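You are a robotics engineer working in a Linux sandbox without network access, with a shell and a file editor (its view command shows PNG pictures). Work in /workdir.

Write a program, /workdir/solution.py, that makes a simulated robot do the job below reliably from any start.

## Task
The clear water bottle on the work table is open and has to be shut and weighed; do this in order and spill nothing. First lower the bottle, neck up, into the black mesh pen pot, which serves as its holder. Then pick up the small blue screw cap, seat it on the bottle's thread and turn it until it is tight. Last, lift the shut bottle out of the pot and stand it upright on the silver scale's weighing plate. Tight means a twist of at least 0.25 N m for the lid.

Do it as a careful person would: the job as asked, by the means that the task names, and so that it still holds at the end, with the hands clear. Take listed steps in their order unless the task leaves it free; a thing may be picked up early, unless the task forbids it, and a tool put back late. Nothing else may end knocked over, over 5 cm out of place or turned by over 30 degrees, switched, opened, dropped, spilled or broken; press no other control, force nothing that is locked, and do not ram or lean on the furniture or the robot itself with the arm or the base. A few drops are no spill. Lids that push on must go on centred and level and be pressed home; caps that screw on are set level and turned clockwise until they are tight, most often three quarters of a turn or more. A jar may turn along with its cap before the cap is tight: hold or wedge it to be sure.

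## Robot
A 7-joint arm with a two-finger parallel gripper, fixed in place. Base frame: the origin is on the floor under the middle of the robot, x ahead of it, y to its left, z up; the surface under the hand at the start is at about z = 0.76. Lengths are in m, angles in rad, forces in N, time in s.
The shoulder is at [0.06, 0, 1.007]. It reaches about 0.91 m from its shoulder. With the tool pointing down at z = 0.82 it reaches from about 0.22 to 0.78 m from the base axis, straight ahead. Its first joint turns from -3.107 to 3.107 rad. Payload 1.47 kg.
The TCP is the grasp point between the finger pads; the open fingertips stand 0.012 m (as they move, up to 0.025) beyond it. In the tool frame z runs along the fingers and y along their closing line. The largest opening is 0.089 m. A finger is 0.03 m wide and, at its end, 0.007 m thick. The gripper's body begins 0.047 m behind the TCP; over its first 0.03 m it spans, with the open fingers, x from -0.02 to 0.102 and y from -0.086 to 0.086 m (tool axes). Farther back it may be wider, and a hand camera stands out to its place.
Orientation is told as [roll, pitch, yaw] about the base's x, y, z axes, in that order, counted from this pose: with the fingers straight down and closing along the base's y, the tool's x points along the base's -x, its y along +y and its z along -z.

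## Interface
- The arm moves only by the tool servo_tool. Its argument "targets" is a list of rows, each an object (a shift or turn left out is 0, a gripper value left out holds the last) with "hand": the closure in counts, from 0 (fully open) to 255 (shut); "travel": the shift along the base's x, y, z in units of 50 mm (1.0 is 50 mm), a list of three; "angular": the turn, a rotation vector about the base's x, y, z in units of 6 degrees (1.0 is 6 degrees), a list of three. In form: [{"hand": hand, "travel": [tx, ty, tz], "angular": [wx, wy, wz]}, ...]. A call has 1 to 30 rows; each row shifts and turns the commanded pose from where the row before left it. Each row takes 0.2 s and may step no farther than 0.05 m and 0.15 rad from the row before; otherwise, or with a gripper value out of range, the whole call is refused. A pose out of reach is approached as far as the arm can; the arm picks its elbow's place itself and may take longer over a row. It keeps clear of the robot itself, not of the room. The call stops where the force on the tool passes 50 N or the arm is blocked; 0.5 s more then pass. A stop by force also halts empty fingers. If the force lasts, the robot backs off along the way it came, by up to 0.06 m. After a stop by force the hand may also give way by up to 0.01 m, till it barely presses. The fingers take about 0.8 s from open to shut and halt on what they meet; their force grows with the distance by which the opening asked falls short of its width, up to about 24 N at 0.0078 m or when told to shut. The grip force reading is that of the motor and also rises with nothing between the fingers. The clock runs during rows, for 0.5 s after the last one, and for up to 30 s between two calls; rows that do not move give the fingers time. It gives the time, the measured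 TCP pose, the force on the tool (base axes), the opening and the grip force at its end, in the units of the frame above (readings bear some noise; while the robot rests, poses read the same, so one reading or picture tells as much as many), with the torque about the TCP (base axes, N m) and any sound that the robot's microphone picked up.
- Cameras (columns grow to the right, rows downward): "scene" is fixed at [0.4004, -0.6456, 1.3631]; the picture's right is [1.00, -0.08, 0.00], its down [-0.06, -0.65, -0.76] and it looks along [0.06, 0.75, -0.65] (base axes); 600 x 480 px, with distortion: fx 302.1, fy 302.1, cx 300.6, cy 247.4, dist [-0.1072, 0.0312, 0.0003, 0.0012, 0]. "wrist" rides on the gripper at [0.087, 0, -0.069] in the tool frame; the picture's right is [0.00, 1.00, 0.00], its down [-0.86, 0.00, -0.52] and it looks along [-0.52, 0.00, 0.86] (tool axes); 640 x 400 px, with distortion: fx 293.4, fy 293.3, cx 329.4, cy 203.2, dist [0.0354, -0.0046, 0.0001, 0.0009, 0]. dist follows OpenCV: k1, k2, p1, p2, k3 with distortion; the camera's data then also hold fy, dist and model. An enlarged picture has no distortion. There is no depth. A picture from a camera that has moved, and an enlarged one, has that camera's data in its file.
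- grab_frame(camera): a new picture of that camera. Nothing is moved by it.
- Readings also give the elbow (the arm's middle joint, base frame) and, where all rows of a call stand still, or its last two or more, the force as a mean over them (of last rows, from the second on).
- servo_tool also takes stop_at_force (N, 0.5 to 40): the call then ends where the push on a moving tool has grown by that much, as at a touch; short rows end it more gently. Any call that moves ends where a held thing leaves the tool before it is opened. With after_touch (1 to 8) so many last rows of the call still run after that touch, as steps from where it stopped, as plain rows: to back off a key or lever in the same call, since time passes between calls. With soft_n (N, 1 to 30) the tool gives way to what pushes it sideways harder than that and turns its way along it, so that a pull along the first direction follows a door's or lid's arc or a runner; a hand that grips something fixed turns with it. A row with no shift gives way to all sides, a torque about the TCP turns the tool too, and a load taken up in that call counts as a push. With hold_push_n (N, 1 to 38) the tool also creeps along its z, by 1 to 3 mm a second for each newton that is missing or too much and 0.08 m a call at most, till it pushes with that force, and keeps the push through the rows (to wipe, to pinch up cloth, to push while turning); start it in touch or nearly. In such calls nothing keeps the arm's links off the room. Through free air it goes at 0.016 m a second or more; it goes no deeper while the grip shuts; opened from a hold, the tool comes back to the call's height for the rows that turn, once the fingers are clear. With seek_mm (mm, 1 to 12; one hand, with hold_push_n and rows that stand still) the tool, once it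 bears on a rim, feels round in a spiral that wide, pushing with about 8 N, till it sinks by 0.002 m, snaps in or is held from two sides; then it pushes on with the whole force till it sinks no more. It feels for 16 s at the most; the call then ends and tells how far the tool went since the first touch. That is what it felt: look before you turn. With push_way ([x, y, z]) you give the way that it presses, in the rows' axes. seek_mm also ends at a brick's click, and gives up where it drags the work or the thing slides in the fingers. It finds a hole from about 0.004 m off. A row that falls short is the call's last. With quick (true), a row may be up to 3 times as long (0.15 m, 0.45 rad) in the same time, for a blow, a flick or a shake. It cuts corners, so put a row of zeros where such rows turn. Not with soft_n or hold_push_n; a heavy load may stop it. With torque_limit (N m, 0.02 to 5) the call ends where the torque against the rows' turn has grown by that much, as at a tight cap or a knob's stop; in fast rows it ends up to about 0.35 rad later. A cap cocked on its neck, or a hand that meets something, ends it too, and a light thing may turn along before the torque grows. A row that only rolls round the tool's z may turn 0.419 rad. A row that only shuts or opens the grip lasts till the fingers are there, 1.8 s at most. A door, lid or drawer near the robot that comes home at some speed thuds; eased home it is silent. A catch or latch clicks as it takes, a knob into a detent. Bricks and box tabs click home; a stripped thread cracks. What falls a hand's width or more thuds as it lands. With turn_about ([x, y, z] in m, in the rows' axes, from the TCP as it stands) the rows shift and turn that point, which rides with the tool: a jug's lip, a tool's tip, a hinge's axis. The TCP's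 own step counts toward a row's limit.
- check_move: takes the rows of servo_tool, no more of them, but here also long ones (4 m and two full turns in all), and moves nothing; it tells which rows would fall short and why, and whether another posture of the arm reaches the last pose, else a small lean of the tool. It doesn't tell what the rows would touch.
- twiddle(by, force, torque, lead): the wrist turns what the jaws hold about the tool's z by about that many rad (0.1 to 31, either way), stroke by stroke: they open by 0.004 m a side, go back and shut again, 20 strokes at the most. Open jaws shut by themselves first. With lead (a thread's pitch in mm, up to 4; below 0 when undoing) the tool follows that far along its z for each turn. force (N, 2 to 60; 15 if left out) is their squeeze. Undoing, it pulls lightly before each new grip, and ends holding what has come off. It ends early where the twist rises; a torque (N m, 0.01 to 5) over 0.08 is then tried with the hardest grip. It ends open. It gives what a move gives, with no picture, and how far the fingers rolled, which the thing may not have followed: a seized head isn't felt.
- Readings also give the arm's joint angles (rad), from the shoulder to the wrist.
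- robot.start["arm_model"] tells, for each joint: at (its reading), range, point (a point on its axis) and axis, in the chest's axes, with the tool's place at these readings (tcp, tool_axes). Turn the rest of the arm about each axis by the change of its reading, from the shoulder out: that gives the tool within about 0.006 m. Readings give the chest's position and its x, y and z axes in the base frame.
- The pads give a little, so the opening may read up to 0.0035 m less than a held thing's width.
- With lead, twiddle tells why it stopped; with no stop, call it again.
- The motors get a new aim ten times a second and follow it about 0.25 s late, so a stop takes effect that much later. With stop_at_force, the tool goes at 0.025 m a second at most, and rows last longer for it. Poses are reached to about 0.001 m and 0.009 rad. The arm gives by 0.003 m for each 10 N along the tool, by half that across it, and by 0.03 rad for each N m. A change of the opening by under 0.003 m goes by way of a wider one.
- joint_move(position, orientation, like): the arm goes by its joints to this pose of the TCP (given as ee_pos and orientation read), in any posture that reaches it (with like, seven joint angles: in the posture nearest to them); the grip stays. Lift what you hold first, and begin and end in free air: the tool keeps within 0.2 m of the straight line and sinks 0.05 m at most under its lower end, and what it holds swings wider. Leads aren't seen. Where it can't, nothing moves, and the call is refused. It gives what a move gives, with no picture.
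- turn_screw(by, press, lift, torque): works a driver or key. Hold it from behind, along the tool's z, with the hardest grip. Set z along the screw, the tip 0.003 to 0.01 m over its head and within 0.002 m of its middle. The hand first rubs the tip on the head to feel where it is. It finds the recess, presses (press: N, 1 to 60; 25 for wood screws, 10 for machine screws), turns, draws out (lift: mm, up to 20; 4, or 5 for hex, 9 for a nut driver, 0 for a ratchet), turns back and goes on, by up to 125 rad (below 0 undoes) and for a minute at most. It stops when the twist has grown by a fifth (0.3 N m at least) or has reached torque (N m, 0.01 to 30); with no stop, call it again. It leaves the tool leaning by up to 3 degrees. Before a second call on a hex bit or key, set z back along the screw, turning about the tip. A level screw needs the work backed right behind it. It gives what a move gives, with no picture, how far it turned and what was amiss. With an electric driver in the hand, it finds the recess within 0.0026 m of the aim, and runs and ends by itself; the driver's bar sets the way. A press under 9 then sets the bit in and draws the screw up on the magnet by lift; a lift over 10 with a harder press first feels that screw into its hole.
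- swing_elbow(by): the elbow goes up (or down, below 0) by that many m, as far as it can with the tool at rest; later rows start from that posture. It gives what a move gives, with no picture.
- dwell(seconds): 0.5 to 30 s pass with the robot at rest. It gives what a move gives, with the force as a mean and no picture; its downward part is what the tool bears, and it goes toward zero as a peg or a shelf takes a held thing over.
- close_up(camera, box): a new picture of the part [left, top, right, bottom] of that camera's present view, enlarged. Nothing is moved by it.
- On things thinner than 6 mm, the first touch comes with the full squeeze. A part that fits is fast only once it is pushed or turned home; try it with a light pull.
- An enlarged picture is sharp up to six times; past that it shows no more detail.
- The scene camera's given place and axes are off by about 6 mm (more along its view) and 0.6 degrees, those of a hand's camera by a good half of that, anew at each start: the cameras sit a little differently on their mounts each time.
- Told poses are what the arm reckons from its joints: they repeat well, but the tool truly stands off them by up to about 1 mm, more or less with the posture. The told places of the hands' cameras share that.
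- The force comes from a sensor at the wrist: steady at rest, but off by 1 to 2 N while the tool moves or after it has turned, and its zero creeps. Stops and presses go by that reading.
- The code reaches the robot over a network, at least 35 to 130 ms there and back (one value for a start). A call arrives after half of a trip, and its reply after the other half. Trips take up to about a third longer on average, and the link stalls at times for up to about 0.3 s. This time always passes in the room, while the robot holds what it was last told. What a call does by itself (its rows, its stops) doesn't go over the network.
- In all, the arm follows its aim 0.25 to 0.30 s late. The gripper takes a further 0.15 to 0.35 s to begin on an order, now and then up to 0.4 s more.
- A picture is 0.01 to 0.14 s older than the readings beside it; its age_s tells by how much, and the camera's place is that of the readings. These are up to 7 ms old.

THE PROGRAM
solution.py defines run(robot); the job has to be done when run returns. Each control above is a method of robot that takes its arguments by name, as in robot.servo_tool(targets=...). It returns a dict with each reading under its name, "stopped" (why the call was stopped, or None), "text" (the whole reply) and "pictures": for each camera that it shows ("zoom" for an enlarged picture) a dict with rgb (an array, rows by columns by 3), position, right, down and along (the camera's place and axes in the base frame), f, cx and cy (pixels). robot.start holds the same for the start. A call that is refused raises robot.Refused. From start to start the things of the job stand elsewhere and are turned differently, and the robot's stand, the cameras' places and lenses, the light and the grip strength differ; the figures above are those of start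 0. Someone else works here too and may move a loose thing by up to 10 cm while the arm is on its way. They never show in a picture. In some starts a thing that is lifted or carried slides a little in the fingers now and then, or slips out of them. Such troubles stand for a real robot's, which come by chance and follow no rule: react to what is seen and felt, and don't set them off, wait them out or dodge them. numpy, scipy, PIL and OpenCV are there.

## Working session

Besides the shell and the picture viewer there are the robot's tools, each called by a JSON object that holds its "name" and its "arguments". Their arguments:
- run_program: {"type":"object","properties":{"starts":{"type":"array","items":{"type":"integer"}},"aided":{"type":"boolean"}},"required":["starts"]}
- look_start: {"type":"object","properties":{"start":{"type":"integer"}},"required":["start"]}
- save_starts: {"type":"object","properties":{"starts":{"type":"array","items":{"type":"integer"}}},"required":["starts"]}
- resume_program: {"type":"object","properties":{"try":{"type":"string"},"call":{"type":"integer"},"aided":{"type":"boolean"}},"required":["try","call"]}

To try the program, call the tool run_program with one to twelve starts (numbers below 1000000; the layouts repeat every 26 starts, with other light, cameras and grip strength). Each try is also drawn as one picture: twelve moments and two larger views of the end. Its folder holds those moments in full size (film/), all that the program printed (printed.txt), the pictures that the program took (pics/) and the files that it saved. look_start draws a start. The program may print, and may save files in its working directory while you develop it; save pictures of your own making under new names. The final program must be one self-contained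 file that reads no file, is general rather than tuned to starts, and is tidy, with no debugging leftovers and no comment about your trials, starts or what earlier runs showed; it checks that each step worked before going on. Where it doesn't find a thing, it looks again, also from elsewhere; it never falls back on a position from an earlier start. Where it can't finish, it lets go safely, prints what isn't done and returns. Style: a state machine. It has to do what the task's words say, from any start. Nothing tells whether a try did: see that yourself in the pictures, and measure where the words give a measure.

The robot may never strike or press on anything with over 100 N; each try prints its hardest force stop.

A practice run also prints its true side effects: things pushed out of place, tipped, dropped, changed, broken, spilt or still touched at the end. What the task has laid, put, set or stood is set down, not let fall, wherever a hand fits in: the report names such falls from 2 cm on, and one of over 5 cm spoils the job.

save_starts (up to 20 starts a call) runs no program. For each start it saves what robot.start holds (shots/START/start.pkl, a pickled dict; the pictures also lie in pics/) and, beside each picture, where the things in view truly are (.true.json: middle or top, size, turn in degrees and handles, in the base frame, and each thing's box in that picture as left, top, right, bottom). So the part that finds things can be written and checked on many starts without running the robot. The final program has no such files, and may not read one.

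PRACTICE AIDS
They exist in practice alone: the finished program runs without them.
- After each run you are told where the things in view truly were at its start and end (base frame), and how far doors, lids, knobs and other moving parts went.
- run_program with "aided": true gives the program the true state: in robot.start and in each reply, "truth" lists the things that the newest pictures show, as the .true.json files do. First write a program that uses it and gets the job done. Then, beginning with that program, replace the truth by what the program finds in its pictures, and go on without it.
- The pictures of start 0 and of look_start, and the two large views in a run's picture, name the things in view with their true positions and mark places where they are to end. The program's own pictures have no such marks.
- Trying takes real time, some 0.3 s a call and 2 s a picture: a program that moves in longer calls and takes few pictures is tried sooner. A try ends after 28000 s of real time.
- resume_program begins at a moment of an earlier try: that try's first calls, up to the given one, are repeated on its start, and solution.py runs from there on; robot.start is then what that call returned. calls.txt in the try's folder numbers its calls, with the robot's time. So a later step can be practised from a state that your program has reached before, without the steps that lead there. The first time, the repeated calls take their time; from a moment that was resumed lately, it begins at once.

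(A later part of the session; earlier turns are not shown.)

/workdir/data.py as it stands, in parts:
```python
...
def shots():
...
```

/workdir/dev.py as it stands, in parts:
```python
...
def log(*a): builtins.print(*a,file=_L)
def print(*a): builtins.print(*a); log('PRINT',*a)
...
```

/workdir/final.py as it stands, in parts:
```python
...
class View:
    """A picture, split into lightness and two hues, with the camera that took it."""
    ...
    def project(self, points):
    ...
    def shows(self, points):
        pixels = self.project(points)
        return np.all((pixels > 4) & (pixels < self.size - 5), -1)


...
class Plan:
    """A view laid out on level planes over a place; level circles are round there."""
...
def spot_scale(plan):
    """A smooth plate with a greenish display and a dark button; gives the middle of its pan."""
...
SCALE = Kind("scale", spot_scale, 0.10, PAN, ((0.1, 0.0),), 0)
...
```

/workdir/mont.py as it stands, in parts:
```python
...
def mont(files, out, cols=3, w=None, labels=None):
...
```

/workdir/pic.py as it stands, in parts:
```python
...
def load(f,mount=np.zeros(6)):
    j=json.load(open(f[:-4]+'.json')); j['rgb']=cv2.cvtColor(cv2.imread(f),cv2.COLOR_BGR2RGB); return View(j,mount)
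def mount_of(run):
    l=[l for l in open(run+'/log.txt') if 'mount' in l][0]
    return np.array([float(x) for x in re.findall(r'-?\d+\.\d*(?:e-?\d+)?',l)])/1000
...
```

```bash
cd /workdir && sed -n 720,1200p final.py; cat dev.py; cat summ.py; cat lg.sh; cat pic.py; cat data.py; cat mont.py
```

```text
    def take_by_neck(self, kind, goal):
        """Grip the bottle at its neck, with a lean that reaches the goal too, and lift it."""
        foot = self.inspect(kind)
        beyond = goal + 0.04 * level(azimuth(goal))
        lean = least_lean([at_height(place, CARRY + NECK_GRIP) for place in (foot, beyond)])
        tips = np.array([-0.012 * np.sin(lean), 0, FINGERTIP])

        def over(foot, height):
            return placing(tips, foot + UP * (NECK_GRIP + height), tool_axes(azimuth(foot), lean))

        foot = self.find(kind, lambda foot: [over(foot, 0.06)])
        self.arm.line(*over(foot, 0.035), hand=AROUND)
        if self.arm.lower(0.035, force=4.0):
            raise Setback("the fingers met something on the way to the neck")
        self.take(kind.name, foot, lean, NECK_WIDTHS)
        self.arm.shift(0.015 * UP, speed=0.03)
        if not self.bears_bottle():
            raise Setback("the bottle did not come up with the hand")
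        self.arm.shift((CARRY - self.arm.point(self.held_foot)[2]) * UP, speed=0.06)

    # -- the bottle goes into the pot

    def take_bottle(self):
        self.take_by_neck(BOTTLE, self.places[POT.name])
        return "into_pot"

    def into_pot(self):
        for outward in (0, 0.003, -0.003, 0.006, -0.006):
            pot = self.beside(POT)
            over = at_height(pot + outward * level(azimuth(pot)), CARRY)
            self.arm.swing(*self.holding_at(over), speed=0.08)
            if self.set_down(POT_FLOOR) < 0.03:
                break
            self.arm.line(*self.holding_at(over), speed=0.05)
        else:
            raise Setback("the bottle does not go into the pot")
        self.release()
        self.places[BOTTLE.name] = at_height(pot, POT_FLOOR)
        foot = self.inspect(BOTTLE)
        if any(score > 1 and gap(seen, foot) > 0.03 for score, seen in self.eyes.spot(self.eyes.look(), POT, pot)):
            raise Setback("the bottle does not stand in the pot")
        self.done = 1
        return "take_cap"

    # -- the cap goes on

    def screwing_lean(self):
        top = self.places[BOTTLE.name] + UP * (LIP + 0.02)
        return least_lean([top], swivel=0.6)

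    def half_stroke(self, lean):
        """How far the tool can swivel to either side over the bottle."""
        top = self.places[BOTTLE.name] + UP * LIP
        for swivel in (1.2, 0.9):
            if in_reach(*placing(FINGERTIP * UP, top, tool_axes(azimuth(top) + swivel, lean))):
                return swivel
        return 0.6

    def cap_grip(self, foot):
        """The best pose for taking the cap: in reach, and with room beside the bottle."""
        options = []
        for extra in np.radians([0, 6, 12]):
            lean = self.screwing_lean() + extra
            x = -FINGER_HALF_WIDTH * np.sin(lean)
            height = 0.002 + (x + FINGER_HALF_WIDTH) * np.sin(lean)
            for swivel in np.radians(np.arange(-135, 136, 15)):
                position, axes = placing(np.array([x, 0, FINGERTIP]), foot + height * UP,
                                         tool_axes(azimuth(foot) + swivel, lean))
                if all(in_reach(position + UP * rise, axes) for rise in (0, 0.06, 0.12, 0.25)):
                    room = min(room_beside_pot(position, axes, self.places[BOTTLE.name]), 0.03)
                    options.append((room - 0.003 * abs(swivel) - 0.05 * extra, room, position, axes, lean))
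        if not options or max(option[1] for option in options) < 0:
            raise Setback("the hand cannot get at the cap")
        return max(options, key=lambda option: option[0])[2:]

    def take_cap(self):
        foot = self.inspect(CAP)
        for _ in range(4):
            position, axes, lean = self.cap_grip(foot)
            self.arm.rise()
            self.arm.swing(at_height(position, CLEAR), axes, hand=AROUND)
            self.arm.line(position + 0.05 * UP, speed=0.14)
            seen = self.eyes.measure(CAP, foot)
            if seen is None:
                raise Setback("the cap is not where it was")
            moved, foot = (seen - foot) * FLAT, at_height(seen, foot[2])
            if np.linalg.norm(moved) < 0.008:
                break
        else:
            raise Setback("the cap does not keep its place")
        self.places[CAP.name] = foot
        self.arm.line(position + moved + 0.02 * UP)
        if self.arm.lower(0.02, force=4.0):
            raise Setback("the fingers met something on the way to the cap")
        self.take(CAP.name, foot, lean, CAP_WIDTHS)
        self.cap_seen = self.see_held_cap()
        self.arm.shift(0.03 * UP, speed=0.05)
        self.arm.rise(CLEAR + 0.02)
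        return "seat_cap"

    def see_held_cap(self):
        """Where the camera sees the cap's foot, in the tool frame."""
        view = self.eyes.look()
        for slid in (0, 0.004, 0.008):
            cap = self.eyes.refine(view, CAP, self.arm.point(self.held_foot) - slid * UP, 0.004)
            if cap is not None:
                position, axes = self.arm.measured()
                return axes.T @ (cap - position)
        raise Setback("the cap is not seen in the fingers")

    def line_up(self, swivel):
        """Hold the cap next to the neck and see if it has slid. Returns the bottle's foot."""
        def poses_for(foot):
            axes = tool_axes(azimuth(foot) + swivel, self.lean)
            for back, up in ((0.045, 0.02), (0.06, 0.05)):
                yield placing(self.held_foot, foot + UP * (LIP + up) - back * level(azimuth(foot) + swivel), axes)

        foot = self.find(BOTTLE, poses_for)
        seen = self.see_held_cap()
        if np.linalg.norm(seen - self.cap_seen) > 0.001:
            self.held_foot, self.cap_seen = self.held_foot + seen - self.cap_seen, seen
        return foot

    def seat_cap(self):
        """Hook the tilted cap over the lip, level it, and feel whether the thread takes it."""
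        swivel, tilt = self.half_stroke(self.lean), np.radians(14)
        for offset in (0, 0, 0.0015, -0.0015, 0.003, -0.003):
            foot = self.line_up(swivel)
            heading = azimuth(foot) + swivel
            lip = foot + UP * LIP + offset * level(heading)
            poses = [(self.arm.position, self.arm.axes)]
            for ahead, up, extra, speed in ((-0.004, 0.014, tilt, 0.05), (-0.004, 0.0005, tilt, 0.015),
                                            (0.002, 0.0005, tilt, 0.008), (0.002, -0.003, 0, 0.008),
                                            (0, -0.0035, 0, 0.008)):
                pose = placing(self.held_foot, lip + ahead * level(heading) + up * UP,
                               tool_axes(heading, self.lean + extra))
                poses += self.arm.leg(poses[-1], pose, speed, 0.25, self.held_foot) + [pose]
            self.arm.follow(poses[1:])
            self.arm.lower(0.009)
            cap = self.arm.point(self.held_foot)
            if cap[2] - foot[2] < (CAP_SEATED + LIP) / 2:
                self.turned = self.stroke(cap, swivel)
                self.arm.line(*self.holding_at(cap + 0.006 * UP, -swivel), speed=0.02)
                if self.bears_bottle():
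                    self.arm.lower(0.012)
                    self.arm.hand(LOOSE)
                    self.held, self.done = None, 2
                    self.places[SHUT_BOTTLE.name] = foot
                    self.cap_place = cap
                    return "run_down"
            self.arm.shift(0.03 * UP, speed=0.04)
        raise Setback("the cap does not take the thread")

    def stroke(self, cap, swivel, **guards):
        """Turn the gripped cap clockwise under a light push. Returns by how much the tool turned."""
        zero, depth = self.arm.reading["contact_force"][2], 0.008
        self.arm.line(*self.holding_at(cap - depth * UP, swivel), speed=0.02)
        depth *= np.clip(LIGHT_PUSH / max(self.arm.reading["contact_force"][2] - zero, 1), 0.8, 2.2)
        self.arm.line(*self.holding_at(cap - depth * UP, swivel), speed=0.02)
        before = self.arm.measured()[1]
        self.arm.follow([self.holding_at(cap - (depth + 2 * k * swivel * THREAD_LEAD) * UP, swivel * (1 - 2 * k))
                         for k in eased(row_count(0, 2 * swivel, 1, 0.4))], **guards)
        return -turn_between(before, self.arm.measured()[1])[2]

    def run_down(self):
        """Run the cap down its thread, stroke by stroke, till it is snug."""
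        swivel, place = self.half_stroke(self.lean), self.cap_place
        for _ in range(10):
            self.arm.line(*self.holding_at(place, swivel), pivot=self.held_foot)
            if not CAP_WIDTHS[0] < self.arm.hand(SHUT) < CAP_WIDTHS[1]:
                raise Setback("the cap is not between the fingers")
            turned = self.stroke(place, swivel, torque_limit=SNUG)
            snug = bool(self.arm.reading["stopped"])
            self.turned += turned
            place = at_height(place, self.arm.point(self.held_foot)[2])
            self.arm.line(*placing(self.held_foot, place, self.arm.axes), speed=0.02)
            self.arm.hand(LOOSE)
            if self.turned > 6.3 or (snug and self.turned > 4.1):
                break
        self.release()
        self.done = 3
        return "tighten"

    def tighten(self):
        """Press the fingertips on the cap, which brakes the bottle in the pot, and turn it tight."""
        foot = self.inspect(SHUT_BOTTLE)
        lean = least_lean([foot + UP * (CAP_TOP + 0.015)], swivel=0.3)
        tips = np.array([-0.014 if lean else 0, 0, FINGERTIP])
        top = foot + UP * CAP_TOP
        self.arm.swing(*placing(tips, top + 0.015 * UP, tool_axes(azimuth(foot) + 0.25, lean)), hand=ON_TOP)
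        self.arm.hand(ON_TOP)
        zero = self.arm.push()
        if not self.arm.lower(0.024) or abs(self.arm.point(tips)[2] - top[2]) > 0.004:
            raise Setback("the fingertips did not find the top of the cap")
        position, axes = self.arm.position, self.arm.axes
        share = self.bear_down(tips, top, axes, zero) / HARD_PUSH
        give, bend = (self.arm.position - position) / share, turn_between(axes, self.arm.axes) / share

        def pressing(load, angle):
            spin = turn(-angle * UP)
            return top + spin @ (position - top) + load * give, turn(load * bend) @ spin @ axes

        def wind(first, last, **guards):
            loads, start = np.linspace(share, 1, 5), first + 0.004     # the first row tells the way of the turn
            angles = np.linspace(start, last, row_count(0, last - first, 1, 0.14) + 1)
            return self.arm.follow([pressing(load, start) for load in loads]
                                   + [pressing(1, angle) for angle in (start, *angles, last, last)]
                                   + [pressing(load, last) for load in loads[-2::-1]], **guards)

        wind(0, 0.36)
        if wind(0.36, 0.56, torque_limit=TIGHT):
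            self.done = 4
        self.lift_off()
        return self.next_step()

    def bear_down(self, tips, top, axes, zero):
        """Press moderately, correcting the arm's drift under the load. Returns the push."""
        for _ in range(6):
            position, now = self.arm.measured()
            push = self.arm.reading["contact_force"][2] - zero
            deeper = min(0.009, 0.0008 * (26 - push), 0.028 - np.linalg.norm(position - self.arm.position))
            drift, bend = (top - self.arm.point(tips)) * FLAT, turn_between(now, axes)
            if deeper < 0.002 and np.linalg.norm(drift) < 0.0008 and np.linalg.norm(bend) < 0.006:
                break
            target = self.arm.position + self.arm.axes @ tips + drift - deeper * UP
            self.arm.line(*placing(tips, target, turn(bend) @ self.arm.axes), speed=0.02, pivot=tips)
        push = self.arm.push() - zero
        if push < 15:
            raise Setback("the fingertips do not bear on the cap")
        return push

    def lift_off(self):
        """Raise the fingertips from the cap; the robot may take that for a lost hold and stop."""
        position, axes = self.arm.measured()
        try:
            self.arm.line(position + 0.012 * UP, axes, speed=0.04)
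        except Slip:
            self.arm.line(position + 0.012 * UP, axes, speed=0.04)
        self.arm.rise(hand=OPEN)

    # -- the bottle is weighed

    def take_shut_bottle(self):
        self.take_by_neck(SHUT_BOTTLE, self.places[SCALE.name])
        return "onto_scale"

    def onto_scale(self):
        pan = self.beside(SCALE)
        self.arm.swing(*self.holding_at(at_height(pan, CARRY)), speed=0.12)
        self.arm.line(*self.holding_at(pan + 0.04 * UP), speed=0.08)
        if not -0.006 < self.set_down(PAN) < 0.025:
            raise Setback("the bottle did not come to rest on the pan")
        self.release()
        self.places[SHUT_BOTTLE.name] = pan
        self.done = 5
        return "check"

    def check(self):
        """See that the bottle stands upright on the middle of the pan."""
        foot = self.inspect(SHUT_BOTTLE)
        if gap(foot, self.places[SCALE.name]) > 0.025 or abs(foot[2] - PAN) > 0.006:
            self.done = 4
            raise Setback("the bottle does not stand on the pan")
        return "end"


def run(robot):
    Job(robot).run()


# ======== dev wrapper
import builtins, pickle, time
np.set_printoptions(precision=4,suppress=True,linewidth=200)
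_L=open('log.txt','w',buffering=1)
def log(*a): builtins.print(*a,file=_L)
def print(*a): builtins.print(*a); log('PRINT',*a)
class Proxy:
    def __init__(s,r): s.r=r; s.start=r.start; s.Refused=r.Refused; s.n=0; s.truth={}; s.see(r.start)
    def see(s,r):
        ch=[]
        for t in r.get('truth') or []:
            if t['name'] in ('water bottle','pen pot','lid','kitchen scale pan'):
                v=(t.get('centre',t.get('top')),t.get('yaw'),t.get('tilt'))
                if s.truth.get(t['name'])!=v: ch.append(f"{t['name'][-6:]} {v[0]} y{v[1]} t{v[2]}")
                s.truth[t['name']]=v
        if ch: log('      TRUE',' ; '.join(ch))
    def __getattr__(s,name):
        def f(**kw):
            s.n+=1; r=getattr(s.r,name)(**kw)
            if 'clock' in r:
                o={k:v for k,v in kw.items() if k in('stop_at_force','torque_limit')}
                ex=[l[:100] for l in r['text'].split('\n') if l.startswith(('stopped','out of','sound','the micro','heard')) or 'thud' in l or 'click' in l]
                log(f"  {s.n} {name[:5]} n{len(kw.get('targets',[]))} {o or ''} t={r['clock']:.0f} p={np.array(r['ee_pos'])} o={np.round(r['orientation'],3)} F={np.array(r['contact_force'])} T={np.array(r['torque'])} w={r['opening']} g={r['gripper_force']}",*ex)
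            s.see(r); return r
        return f
def _wrap(cls,name,fmt):
    old=getattr(cls,name) if cls else globals()[name]
    def f(*a,**k):
        r=old(*a,**k); fmt(a,r); return r
    if cls: setattr(cls,name,f)
    else: globals()[name]=f
_wrap(None,'trace',lambda a,r: log(f'    trace {a[1].name} guess {a[2]} -> {r[0]} share {r[1]:.2f}'))
_wrap(Eyes,'calibrate',lambda a,r: log('    mount',a[0].mount*1000))
_wrap(Eyes,'spot',lambda a,r: log(f'    spot {a[2].name}',*[f'{s:.2f}@{np.round(p[:2],3)}' for s,p in r[:2]]))
_wrap(Job,'see_held_cap',lambda a,r: log('    held cap seen',r*1000,'believed',a[0].held_foot*1000))
for _n in 'survey calibrate take_bottle into_pot take_cap seat_cap run_down tighten take_shut_bottle onto_scale check recover'.split():
    def _mk(n,old):
        def f(self): log('STATE',n); return old(self)
        return f
    setattr(Job,_n,_mk(_n,getattr(Job,_n)))
def run(robot):
    Job(Proxy(robot)).run()
import sys,glob,re,numpy as np
def wrap(a): return (a+180)%360-180
for R in sorted(sum([glob.glob(f'runs/{p}*') for p in sys.argv[1:]],[]),key=lambda r:(r.split('_')[0],int(r.split('start')[1]))):
    try: L=open(R+'/log.txt').read().split('\n')
    except Exception: continue
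    T={};first={};st='';states=[];rel={};pr=[];fmax=0;t=0;tot=None;last=None;moves=[];low={}
    for l in L:
        if l.startswith('STATE'):
            st=l.split()[1]; states.append(st)
            if st=='take_shut_bottle' and 'tight' not in rel and tot is not None: rel['tight']=tot
            if st=='tighten' and 'run' not in rel and tot is not None: rel['run']=tot
            if st=='take_cap': tot=last=None
        elif l.startswith('PRINT'): pr.append(re.sub(r'; the comm.*|stopped in row \d+: ','',l[6:]))
        elif 'TRUE' in l:
            for n,p,y,ti in re.findall(r'(bottle|en pot|lid|le pan) (\[[^]]*\]) y(\S+) t(\S+)',l):
                p=np.array(eval(p)); 
                if n in T and n in('en pot','le pan') and np.linalg.norm(p-T[n][0])>0.012: moves.append(f'{n[-3:]} moved {np.linalg.norm(p-T[n][0])*1000:.0f} in {st}')
                if n in T and n in('bottle','lid') and np.linalg.norm((p-T[n][0])[:2])>0.012 and abs(p[2]-T[n][0][2])<0.002 and p[2]<(0.868 if n=='bottle' else 0.77): moves.append(f'{n} moved {np.linalg.norm(p-T[n][0])*1000:.0f} in {st}')
                T[n]=(p,float(y),ti); first.setdefault(n,T[n])
            if st in('seat_cap','run_down','tighten','recover','take_shut_bottle') and 'lid' in T and np.linalg.norm(T['lid'][0][:2]-T['bottle'][0][:2])<0.005 and 0.97<T['lid'][0][2]<0.99:
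                r=T['lid'][1]-T['bottle'][1]
                if tot is None: tot=0
                else: tot+=(last-r+60)%360-60
                last=r
        m=re.search(r' t=(\d+) .*F=\[([^]]*)\]',l)
        if m: t=int(m[1]); fmax=max(fmax,np.linalg.norm([float(x) for x in m[2].split()]))
    s=int(R.split('start')[1]); out=f'{R[5:8]} {s:6d} L{s%26:2d} t={t} F={fmax:.0f}'
    if 'bottle' in T and 'le pan' in T and 'en pot' in T:
        out+=f" turn {rel.get('run',0):.0f}+{rel.get('tight',0)-rel.get('run',0):.0f} pot {np.linalg.norm(T['en pot'][0]-first['en pot'][0])*1000:.0f}mm {wrap(T['en pot'][1]-first['en pot'][1]):.0f}° pan {np.round((T['bottle'][0]-T['le pan'][0])*1000).astype(int)} t{T['bottle'][2]}"
    n={k:states.count(k) for k in set(states) if states.count(k)>1 and k not in('survey','recover')}
    seats=sum(1 for l in L if 'held cap seen' in l)-states.count('take_cap')
    print(out,f'seats {seats}',n or '',*moves,'|',' / '.join(p[:70] for p in pr if not p.startswith('Done')),'' if pr and pr[-1].startswith('Done') else 'FAILED')
#!/bin/bash
# lg.sh run-prefix from-pattern
f=$(ls -d runs/$1* | head -1)/log.txt
sed -n "/${2:-.}/,\$p" $f | sed 's/ o=\[[^]]*\]//; s/; the command.*//; s/: the force on the tool changed by as much as was asked//' | cut -c1-${3:-200}
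import json,cv2,numpy as np,re,glob
from final import *
def load(f,mount=np.zeros(6)):
    j=json.load(open(f[:-4]+'.json')); j['rgb']=cv2.cvtColor(cv2.imread(f),cv2.COLOR_BGR2RGB); return View(j,mount)
def mount_of(run):
    l=[l for l in open(run+'/log.txt') if 'mount' in l][0]
    return np.array([float(x) for x in re.findall(r'-?\d+\.\d*(?:e-?\d+)?',l)])/1000
def draw(im,v,kind,foot,col):
    for r,h in kind.circles:
        for p in v.project(foot+CIRCLE[::3]*r+UP*h): cv2.circle(im,(int(round(p[0]*8)),int(round(p[1]*8))),6,col,-1,cv2.LINE_AA,3)
import pickle,glob,json,numpy as np
def runs(pat='0[12][90]_start*'):
    out={}
    for f in sorted(glob.glob(f'runs/{pat}/data.pkl')):
        d=pickle.load(open(f,'rb')); t=d[-1]['truth']
        T={k:np.array(t[n].get('centre',t[n].get('top'))[:2]) for k,n in dict(bottle='water bottle',pot='pen pot',cap='lid',scale='kitchen scale pan').items()}
        T['yaw']=t['kitchen scale pan']['yaw']
        out[f.split('/')[1]]=(d,T)
    return out
def shots():
    out={}
    for s in range(40):
        th={}
        for ss in (s%26,s%26+26,s):
            if ss>39: continue
            for c in ('scene','wrist'):
                for t in json.load(open(f'shots/{ss}/pics/000_{c}.true.json'))['things']: th[t['name']]=t
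        T={k:np.array(th[n].get('centre',th[n].get('top'))[:2]) for k,n in dict(bottle='water bottle',pot='pen pot',scale='kitchen scale pan').items()}
        T['yaw']=y=th['kitchen scale pan']['yaw']; y=np.radians(y)
        T['cap']=T['scale']+np.array([[np.cos(y),-np.sin(y)],[np.sin(y),np.cos(y)]])@[-.28,-.088]
        out[s]=(pickle.load(open(f'shots/{s}/start.pkl','rb'))['pictures'],T)
    return out
import sys, cv2, numpy as np
def mont(files, out, cols=3, w=None, labels=None):
    ims=[cv2.imread(f) if isinstance(f,str) else f for f in files]
    if w: ims=[cv2.resize(i,(w,int(i.shape[0]*w/i.shape[1])),interpolation=cv2.INTER_AREA if w<i.shape[1] else cv2.INTER_CUBIC) for i in ims]
    H=max(i.shape[0] for i in ims); W=max(i.shape[1] for i in ims)
    rows=(len(ims)+cols-1)//cols
    M=np.zeros((rows*H,cols*W,3),np.uint8)
    for k,i in enumerate(ims):
        r,c=divmod(k,cols); M[r*H:r*H+i.shape[0],c*W:c*W+i.shape[1]]=i
        lab=labels[k] if labels else (files[k][-40:] if isinstance(files[k],str) else str(k))
        cv2.putText(M,str(lab),(c*W+4,r*H+14),0,0.45,(0,255,255),1)
    cv2.imwrite(out,M)
if __name__=='__main__':
    mont(sys.argv[4:],sys.argv[1],int(sys.argv[2]),int(sys.argv[3]) or None)
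```

```bash
cd /workdir && ls runs | tail -20; ls runs/029_start79; ./lg.sh 029_start79 'STATE take_shut' 175 | head -70
```

```text
025_start78
026_start78
026_start82
026_start85
027_start78
028_start78
028_start82
028_start85
029_start79
029_start80
029_start81
029_start83
029_start84
029_start86
029_start87
029_start88
029_start89
029_start90
029_start91
029_start92
calls.txt
film
film.png
log.txt
pics
printed.txt
solution.py
STATE take_shut_bottle
  105 servo n3  t=159 p=[0.6032 0.3056 1.0973] F=[ 0.6  0.1 -1. ] T=[-0.02  0.08  0.  ] w=0.0886 g=0.0
    spot shut bottle 2.58@[0.609 0.309] 0.15@[0.669 0.197]
    trace shut bottle guess [0.6095 0.3095 0.764 ] -> [0.611  0.3092 0.7641] share 0.95
  108 servo n2  t=160 p=[0.609  0.3092 1.0361] F=[0.  0.5 0.3] T=[-0.07  0.01  0.01] w=0.0886 g=0.0
    spot shut bottle 2.59@[0.609 0.309] 0.11@[0.673 0.225]
    trace shut bottle guess [0.609  0.3092 0.764 ] -> [0.6106 0.3089 0.7641] share 1.00
  111 servo n2  t=162 p=[0.6084 0.3087 1.0107] F=[-0.4  0.2 -0.2] T=[-0.02 -0.06  0.  ] w=0.0542 g=0.0
  112 servo n4 {'stop_at_force': 4.0} t=164 p=[0.6085 0.3087 0.9757] F=[0.8 0.4 0. ] T=[-0.06  0.12  0.  ] w=0.0542 g=0.0
  113 dwell n0  t=165 p=[0.6084 0.3086 0.976 ] F=[0.5 0.1 0. ] T=[-0.02  0.08  0.01] w=0.0542 g=0.0
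  114 servo n1  t=167 p=[0.6086 0.3084 0.9761] F=[ 0.7 -0.5 -0.3] T=[0.03 0.11 0.01] w=0.0308 g=28.3
      TRUE bottle [0.611, 0.309, 0.871] y-25.0 t1 ; lid [0.611, 0.309, 0.974] y108.0 t1
  115 servo n3  t=168 p=[0.6085 0.3085 0.9898] F=[-0.1  0.4 -4. ] T=[-0.07  0.01 -0.02] w=0.0308 g=28.2
      TRUE bottle [0.611, 0.309, 0.885] y-25.0 t1 ; lid [0.611, 0.31, 0.988] y108.0 t1
  116 dwell n0  t=169 p=[0.6087 0.3086 0.9899] F=[ 0.6  0.3 -4.6] T=[-0.04  0.1  -0.01] w=0.0308 g=28.0
      TRUE bottle [0.611, 0.309, 0.885] y-25.0 t0
  117 servo n9  t=172 p=[0.6094 0.3092 1.0957] F=[ 0.4  0.5 -4.1] T=[-0.07  0.05 -0.01] w=0.0308 g=28.1
      TRUE bottle [0.612, 0.309, 0.99] y-25.0 t0 ; lid [0.611, 0.31, 1.094] y108.0 t0
STATE onto_scale
  118 servo n7  t=174 p=[0.4997 0.1962 1.1425] F=[ 0.6  0.2 -4.3] T=[-0.04  0.1  -0.01] w=0.0308 g=27.4
      TRUE bottle [0.502, 0.197, 1.037] y-30.0 t0 ; lid [0.502, 0.197, 1.141] y102.0 t0
    spot scale 0.48@[0.663 0.366] 0.48@[0.719 0.212]
  120 servo n13  t=178 p=[ 0.5305 -0.105   1.1423] F=[ 0.8  0.  -4. ] T=[0.03 0.11 0.  ] w=0.0308 g=27.6
      TRUE bottle [0.532, -0.106, 1.037] y-66.0 t1 ; lid [0.533, -0.106, 1.14] y66.0 t1
      TRUE bottle [0.532, -0.107, 1.037] y-66.0 t1
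    spot scale 0.91@[0.586 0.045] 0.49@[ 0.198 -0.05 ]
  122 servo n14  t=182 p=[0.4263 0.1644 1.2427] F=[ 0.6  0.1 -4.3] T=[0.01 0.1  0.01] w=0.0308 g=27.8
      TRUE bottle [0.428, 0.164, 1.137] y-30.0 t0 ; lid [0.429, 0.165, 1.241] y103.0 t0
      TRUE bottle [0.429, 0.164, 1.137] y-30.0 t0
    spot scale 0.59@[ 0.672 -0.108] 0.50@[ 0.671 -0.11 ]
  124 servo n11  t=185 p=[ 0.4523 -0.0878  1.2427] F=[ 0.3  0.  -4.4] T=[ 0.    0.06 -0.01] w=0.0308 g=27.9
      TRUE bottle [0.454, -0.089, 1.137] y-67.0 t0 ; lid [0.454, -0.089, 1.241] y66.0 t0
      TRUE bottle [0.454, -0.089, 1.137] y-66.0 t0 ; lid [0.454, -0.088, 1.241] y66.0 t1
    spot scale 0.89@[0.571 0.048] 0.84@[ 0.302 -0.292]
PRINT onto_scale: the scale is not where it was
STATE recover
  126 servo n22  t=189 p=[0.5896 0.1327 1.241 ] F=[ 0.4  0.  -4.3] T=[0.   0.07 0.  ] w=0.0308 g=27.9 out of reach, approached as far as the arm can: row 14 (row 14: the arm i
      TRUE bottle [0.592, 0.132, 1.135] y-39.0 t0 ; lid [0.592, 0.133, 1.239] y93.0 t0
PRINT recover: a pose is out of reach
STATE recover
  127 servo n8  t=190 p=[0.5903 0.1395 1.24  ] F=[ 0.3  0.  -4.1] T=[0.   0.07 0.  ] w=0.0308 g=27.4 out of reach, approached as far as the arm can: row 1 (row 1: the arm is s
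      TRUE bottle [0.593, 0.139, 1.134] y-39.0 t0 ; lid [0.593, 0.14, 1.238] y93.0 t0
PRINT recover: a pose is out of reach
STATE recover
  128 servo n8  t=191 p=[0.5904 0.1425 1.2397] F=[ 0.5  0.  -4.4] T=[-0.02  0.09  0.  ] w=0.0308 g=27.8 out of reach, approached as far as the arm can: row 1 (row 1: the arm i
      TRUE bottle [0.593, 0.142, 1.134] y-39.0 t0 ; lid [0.593, 0.143, 1.238] y93.0 t0
PRINT recover: a pose is out of reach
STATE recover
  129 servo n8  t=192 p=[0.5907 0.146  1.2387] F=[ 0.2  0.1 -4.4] T=[-0.01  0.04  0.  ] w=0.0308 g=28.1 out of reach, approached as far as the arm can: row 1 (row 1: the arm i
      TRUE bottle [0.593, 0.146, 1.133] y-38.0 t0 ; lid [0.593, 0.146, 1.237] y94.0 t0
PRINT recover: a pose is out of reach
STATE recover
  130 servo n8  t=193 p=[0.5904 0.1502 1.238 ] F=[ 0.5  0.1 -3.8] T=[-0.01  0.11  0.  ] w=0.0308 g=28.1 out of reach, approached as far as the arm can: row 1 (row 1: the arm i
      TRUE bottle [0.593, 0.15, 1.132] y-38.0 t0 ; lid [0.593, 0.151, 1.236] y94.0 t0
PRINT recover: a pose is out of reach
STATE recover
  131 servo n7  t=194 p=[0.591  0.1566 1.2363] F=[ 0.6 -0.1 -4.5] T=[0.01 0.09 0.  ] w=0.0308 g=28.0 out of reach, approached as far as the arm can: row 1 (row 1: the arm is s
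      TRUE bottle [0.593, 0.157, 1.131] y-37.0 t0 ; lid [0.593, 0.157, 1.234] y95.0 t0
PRINT recover: a pose is out of reach
STATE recover
  132 servo n7  t=194 p=[0.591  0.1624 1.2349] F=[ 0.4  0.  -4.5] T=[0.   0.07 0.  ] w=0.0308 g=27.9 out of reach, approached as far as the arm can: row 1 (row 1: the arm is s
      TRUE bottle [0.594, 0.162, 1.129] y-37.0 t0 ; lid [0.593, 0.163, 1.233] y95.0 t0
PRINT recover: a pose is out of reach
STATE recover
  133 servo n7  t=195 p=[0.5911 0.1676 1.2331] F=[ 0.5 -0.2 -4.3] T=[0.02 0.09 0.  ] w=0.0308 g=28.6 out of reach, approached as far as the arm can: row 1 (row 1: the arm is s
      TRUE bottle [0.594, 0.168, 1.127] y-36.0 t0 ; lid [0.593, 0.168, 1.231] y96.0 t0
PRINT recover: a pose is out of reach
STATE recover
  134 servo n7  t=196 p=[0.5911 0.1705 1.2321] F=[ 0.6  0.3 -4.5] T=[-0.03  0.09 -0.01] w=0.0308 g=27.7 out of reach, approached as far as the arm can: row 1 (row 1: the arm i
      TRUE bottle [0.594, 0.171, 1.127] y-36.0 t0 ; lid [0.593, 0.171, 1.23] y96.0 t0
```

View /workdir/v/a2.png

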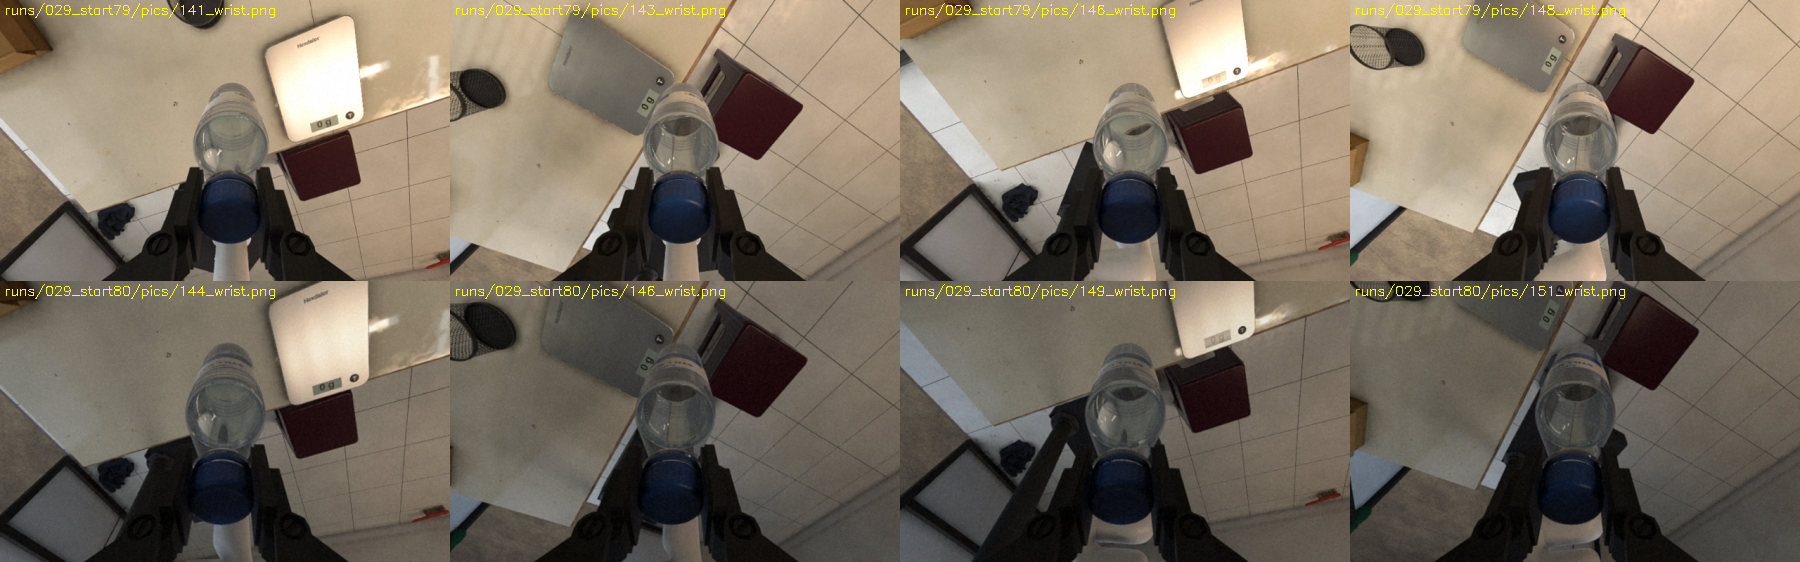

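```bash
cd /workdir && ls runs/029_start81/pics | head -80 | tr '\n' ' '; echo; cat runs/029_start81/pics/$(ls runs/029_start81/pics | grep json | sed -n 5p); echo; head -30 runs/029_start81/log.txt | cut -c1-220; head -12 runs/029_start81/calls.txt | cut -c1-200; nproc
```

```text
000_scene.json 000_scene.png 000_wrist.json 000_wrist.png 003_wrist.json 003_wrist.png 005_wrist.json 005_wrist.png 008_wrist.json 008_wrist.png 011_wrist.json 011_wrist.png 012_zoom.json 012_zoom.png 014_wrist.json 014_wrist.png 015_zoom.json 015_zoom.png 018_wrist.json 018_wrist.png 019_zoom.json 019_zoom.png 022_wrist.json 022_wrist.png 023_zoom.json 023_zoom.png 025_wrist.json 025_wrist.png 026_zoom.json 026_zoom.png 028_wrist.json 028_wrist.png 030_zoom.json 030_zoom.png 032_wrist.json 032_wrist.png 033_zoom.json 033_zoom.png 044_wrist.json 044_wrist.png 045_zoom.json 045_zoom.png 054_wrist.json 054_wrist.png 055_zoom.json 055_zoom.png 056_wrist.json 056_wrist.png 058_wrist.json 058_wrist.png 059_zoom.json 059_zoom.png 063_wrist.json 063_wrist.png 064_zoom.json 064_zoom.png 070_wrist.json 070_wrist.png 071_zoom.json 071_zoom.png 076_wrist.json 076_wrist.png 077_zoom.json 077_zoom.png 078_wrist.json 078_wrist.png 079_zoom.json 079_zoom.png 106_wrist.json 106_wrist.png 107_zoom.json 107_zoom.png 125_wrist.json 125_wrist.png 126_zoom.json 126_zoom.png 129_wrist.json 129_wrist.png 130_zoom.json 130_zoom.png 
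{"position": [0.3808, -0.2536, 1.3853], "right": [-0.6177, -0.7865, -0.0023], "down": [-0.7837, 0.6159, -0.0806], "along": [0.0648, -0.0478, -0.9967], "f": 293.4, "cx": 329.4, "cy": 203.2, "fy": 293.3, "dist": [0.0354, -0.0046, 0.0001, 0.0009, 0], "model": "radial", "age_s": 0.021}
      TRUE bottle [0.584, 0.061, 0.866] y-135.0 t0 ; en pot [0.607, -0.176, 0.809] y-100.0 t0 ; lid [0.38, -0.1, 0.766] y-90.0 t0
STATE survey
    spot pot 1.36@[ 0.6   -0.184] 0.64@[-0.31  -0.126]
    spot cap 1.43@[ 0.372 -0.106] 0.61@[0.578 0.046]
    spot scale 0.37@[ 0.861 -0.494] 0.29@[-0.219  0.185]
    spot pot 1.32@[ 0.608 -0.18 ] 0.73@[0.716 0.368]
    spot cap 1.58@[ 0.378 -0.1  ] 0.43@[0.75 0.01]
    spot scale 0.59@[0.613 0.417] 0.58@[0.819 0.208]
  1 joint n0  t=7 p=[ 0.4212 -0.1182  1.2795] o=[-0.004  0.623  2.826] F=[-1.7  0.   0.1] T=[-0.01 -0.2   0.05] w=0.089 g=0.1
      TRUE le pan [0.468, -0.38, 0.778] y-90.0 tNone
    spot bottle 1.79@[0.582 0.066] 1.40@[ 0.386 -0.292]
    spot pot 1.28@[ 0.606 -0.174] 0.78@[0.934 0.282]
    spot cap 1.55@[ 0.378 -0.098] 0.13@[0.89  0.314]
    spot scale 0.75@[ 0.168 -0.476] 0.70@[ 0.466 -0.329]
  3 servo n5  t=10 p=[0.4394 0.0136 1.2804] o=[ 0.005  0.623 -3.103] F=[-2.3 -0.1 -0.1] T=[ 0.02 -0.28  0.02] w=0.089 g=0.1
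    spot bottle 1.48@[0.58  0.062] 0.83@[ 0.392 -0.266]
    spot pot 1.31@[ 0.606 -0.176] 0.71@[ 0.592 -0.154]
    spot cap 1.10@[ 0.376 -0.098] 0.31@[0.152 0.5  ]
    spot scale 0.81@[ 0.448 -0.375] 0.53@[0.063 0.446]
  5 servo n9  t=14 p=[ 0.3581 -0.2349  1.2796] o=[-0.002  0.623  2.475] F=[-1.6 -0.3 -0.2] T=[ 0.01 -0.19  0.11] w=0.089 g=0.1
    spot bottle 1.99@[0.584 0.066] 0.75@[ 0.524 -0.014]
    spot pot 1.30@[ 0.608 -0.172] 0.68@[ 0.582 -0.18 ]
    spot cap 1.65@[ 0.378 -0.096] 0.22@[0.664 0.198]
    spot scale 1.52@[ 0.466 -0.385] 0.36@[-0.    -0.528]
STATE calibrate
  7 servo n16  t=20 p=[0.5838 0.0663 1.0885] o=[ 0.004  0.003 -3.016] F=[-1.3  0.5  0.1] T=[-0.07 -0.19  0.02] w=0.089 g=0.1
    spot bottle 1.79@[0.584 0.064] 0.58@[0.608 0.06 ]
    trace bottle guess [0.584 0.064 0.76 ] -> [0.5852 0.0635 0.7648] share 1.00
  10 servo n3  t=22 p=[0.5848 0.0632 1.168 ] o=[ 0.002  0.    -3.018] F=[-1.3  0.2  0. ] T=[-0.03 -0.18  0.01] w=0.089 g=0.1
    spot bottle 1.53@[0.585 0.063] 0.46@[0.453 0.253]
1 6.6 s joint_move
2 6.7 s grab_frame
3 10.1 s servo_tool
4 10.2 s grab_frame
5 14.4 s servo_tool
6 14.6 s grab_frame
7 20.0 s servo_tool
8 20.1 s grab_frame
9 20.3 s close_up
10 21.6 s servo_tool
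11 21.8 s grab_frame
12 21.9 s close_up
2
```

```bash
cd /workdir && python - <<'E'
from data import *
S=shots()
for s in range(26):
    T=S[s][1]
    f=lambda p: f"{np.hypot(p[0]-.06,p[1]):.2f}/{np.degrees(np.arctan2(p[1],p[0]-.06)):4.0f}"
    print(s,*[k+' '+f(T[k]) for k in('bottle','pot','cap','scale')],'yaw',T['yaw'],'rel',round(T['yaw']-np.degrees(np.arctan2(T['scale'][1],T['scale'][0]-.06))))
E
cat shots/0/pics/000_scene.true.json | head -c 2500
```

```text
0 bottle 0.47/   4 pot 0.58/ -11 cap 0.22/ -27 scale 0.47/ -53 yaw -90.0 rel -37
1 bottle 0.54/  57 pot 0.63/  29 cap 0.32/  35 scale 0.53/   5 yaw -45.0 rel -50
2 bottle 0.59/  90 pot 0.60/  68 cap 0.29/  82 scale 0.50/  50 yaw 0.0 rel -50
3 bottle 0.53/   7 pot 0.57/ -18 cap 0.34/ -17 scale 0.56/ -43 yaw -90.0 rel -47
4 bottle 0.54/  -0 pot 0.69/ -12 cap 0.38/ -33 scale 0.64/ -50 yaw -90.0 rel -40
5 bottle 0.63/  93 pot 0.74/  87 cap 0.44/  75 scale 0.65/  53 yaw 0.0 rel -53
6 bottle 0.53/  78 pot 0.53/  97 cap 0.33/  83 scale 0.52/  52 yaw 0.0 rel -52
7 bottle 0.55/  88 pot 0.67/  88 cap 0.36/  76 scale 0.57/  50 yaw 0.0 rel -50
8 bottle 0.51/   8 pot 0.51/ -13 cap 0.26/ -23 scale 0.50/ -49 yaw -90.0 rel -41
9 bottle 0.61/  92 pot 0.59/  83 cap 0.30/  82 scale 0.50/  50 yaw 0.0 rel -50
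10 bottle 0.49/   7 pot 0.54/ -23 cap 0.37/ -30 scale 0.62/ -49 yaw -90.0 rel -41
11 bottle 0.52/  93 pot 0.55/  80 cap 0.39/  84 scale 0.57/  56 yaw 0.0 rel -56
12 bottle 0.41/  -5 pot 0.53/ -33 cap 0.21/ -29 scale 0.46/ -55 yaw -90.0 rel -35
13 bottle 0.82/  82 pot 0.63/  71 cap 0.52/  67 scale 0.75/  50 yaw 0.0 rel -50
14 bottle 0.57/  97 pot 0.65/  72 cap 0.31/  73 scale 0.53/  46 yaw 0.0 rel -46
15 bottle 0.74/  87 pot 0.54/  74 cap 0.46/  70 scale 0.68/  50 yaw 0.0 rel -50
16 bottle 0.65/  96 pot 0.61/  71 cap 0.34/  83 scale 0.53/  53 yaw 0.0 rel -53
17 bottle 0.51/  -9 pot 0.50/ -23 cap 0.22/ -27 scale 0.47/ -53 yaw -90.0 rel -37
18 bottle 0.57/  -4 pot 0.46/ -21 cap 0.28/ -21 scale 0.52/ -47 yaw -90.0 rel -43
19 bottle 0.56/  55 pot 0.62/  40 cap 0.36/  36 scale 0.56/   8 yaw -45.0 rel -53
20 bottle 0.56/  91 pot 0.76/  79 cap 0.47/  65 scale 0.70/  47 yaw 0.0 rel -47
21 bottle 0.62/  94 pot 0.61/  81 cap 0.34/  83 scale 0.54/  53 yaw 0.0 rel -53
22 bottle 0.53/   6 pot 0.59/ -12 cap 0.27/ -21 scale 0.51/ -48 yaw -90.0 rel -42
23 bottle 0.52/  -2 pot 0.53/ -13 cap 0.36/ -27 scale 0.60/ -47 yaw -90.0 rel -43
24 bottle 0.55/  97 pot 0.61/  77 cap 0.33/  83 scale 0.52/  52 yaw 0.0 rel -52
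25 bottle 0.65/  88 pot 0.69/  73 cap 0.44/  76 scale 0.65/  53 yaw 0.0 rel -53
{"time_s": 0.0, "things": [{"name": "water bottle", "centre": [0.528, 0.033, 0.866], "size": [0.064, 0.064, 0.213], "yaw": -120.0, "tilt": 0, "foot_top_z": [0.76, 0.973], "box": [315, 184, 340, 256]}, {"name": "pen pot", "centre": [0.628, -0.111, 0.809], "size": [0.08, 0.08, 0.098], "yaw": -57.0, "tilt": 0, "foot_top_z": [0.76, 0.858], "box": [355, 245, 393, 293]}, {"name": "kitchen scale pan", "top": [0.343, -0.38, 0.778], "size": [0.146, 0.14], "yaw": -90.0}, {"name": "kitchen scale", "centre": [0.325, -0.38, 0.769], "size": [0.17, 0.22, 0.018], "yaw": -90.0, "tilt": 0, "foot_top_z": [0.76, 0.778], "box": [190, 345, 314, 440]}, {"name": "kitchen scale tare button", "centre": [0.239, -0.435, 0.779], "handles": [[0.239, -0.435, 0.781]], "moves": "slides", "axis": [0.0, 0.0, -1.0], "now": -0.0, "shut_open": [0.0, 0.002], "box": [201, 414, 211, 425]}]}
```

```bash
cd /workdir && cat > sc.py <<'E'
import glob,re,json,pickle,sys,numpy as np,cv2
from pic import *
def build(pats):
    D=[]
    for R in sorted(sum([glob.glob(f'runs/{p}*') for p in pats],[])):
        L=open(R+'/log.txt').read()
        m=re.findall(r'le pan (\[[^]]*\]) y(\S+)',L)
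        if not m or len(set(m))>1: continue
        pan=np.array(eval(m[0][0])); yaw=np.radians(float(m[0][1]))
        try: mount=mount_of(R)
        except Exception: mount=np.zeros(6)
        ax=np.array([np.cos(yaw),np.sin(yaw),0]); ay=np.array([-np.sin(yaw),np.cos(yaw),0])
        corners=np.array([pan+a*ax+b*ay for a in(-.08,.08) for b in(-.12,.08)])
        for f in sorted(glob.glob(R+'/pics/*_wrist.png')):
            j=json.load(open(f[:-4]+'.json'))
            j['rgb']=np.zeros((400,640,3),np.uint8); v=View(j,mount)
            n=int(v.shows(corners).sum())
            D.append(dict(f=f,pan=pan,yaw=yaw,mount=mount,n=n,z=j['position'][2]))
    return D
if __name__=='__main__':
    D=build(['028','029'])
    pickle.dump(D,open('sc.pkl','wb'))
    print(len(D),[sum(d['n']==k for d in D) for k in range(5)])
E
python sc.py; cat > sc2.py <<'E'
import pickle,sys,time
from pic import *
D=[d for d in pickle.load(open('sc.pkl','rb')) if d['n']>=3]
ims=[]
for d in D:
    v=load(d['f'],d['mount'])
    t=time.time(); r=spot_scale(Plan(v,d['pan']+[0.013,0.021,0],0.28)); t=time.time()-t
    e=(r[0][1]-d['pan'])[:2]*1000
    d['s']=r[0][0]/SCALE.sure_score; d['e']=e
    im=cv2.imread(d['f']); g=np.mgrid[0.16:-0.18:-0.002,-0.14:0.14:0.002]; y=d['yaw']
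    P=d['pan']+g[1][...,None]*[np.cos(y),np.sin(y),0]+g[0][...,None]*[-np.sin(y),np.cos(y),0]
    w=cv2.remap(im,v.project(P).astype(np.float32),None,cv2.INTER_LINEAR)
    cv2.putText(w,f"{d['s']:.2f} {np.linalg.norm(e):.0f} {d['f'][14:16]}/{d['f'][-13:-10]}",(1,166),0,0.4,(0,255,255),1); ims.append((d['s'] if np.linalg.norm(e)<20 else -d['s'],w))
ims.sort(key=lambda x:x[0])
from mont import mont
mont([w for _,w in ims],'v/a2.png',13,None,['']*len(ims))
print(len(ims),sum(s>1 for s,_ in ims),t)
E
python sc2.py
```

```text
405 [53, 41, 26, 87, 198]
285 98 0.40944910049438477
```

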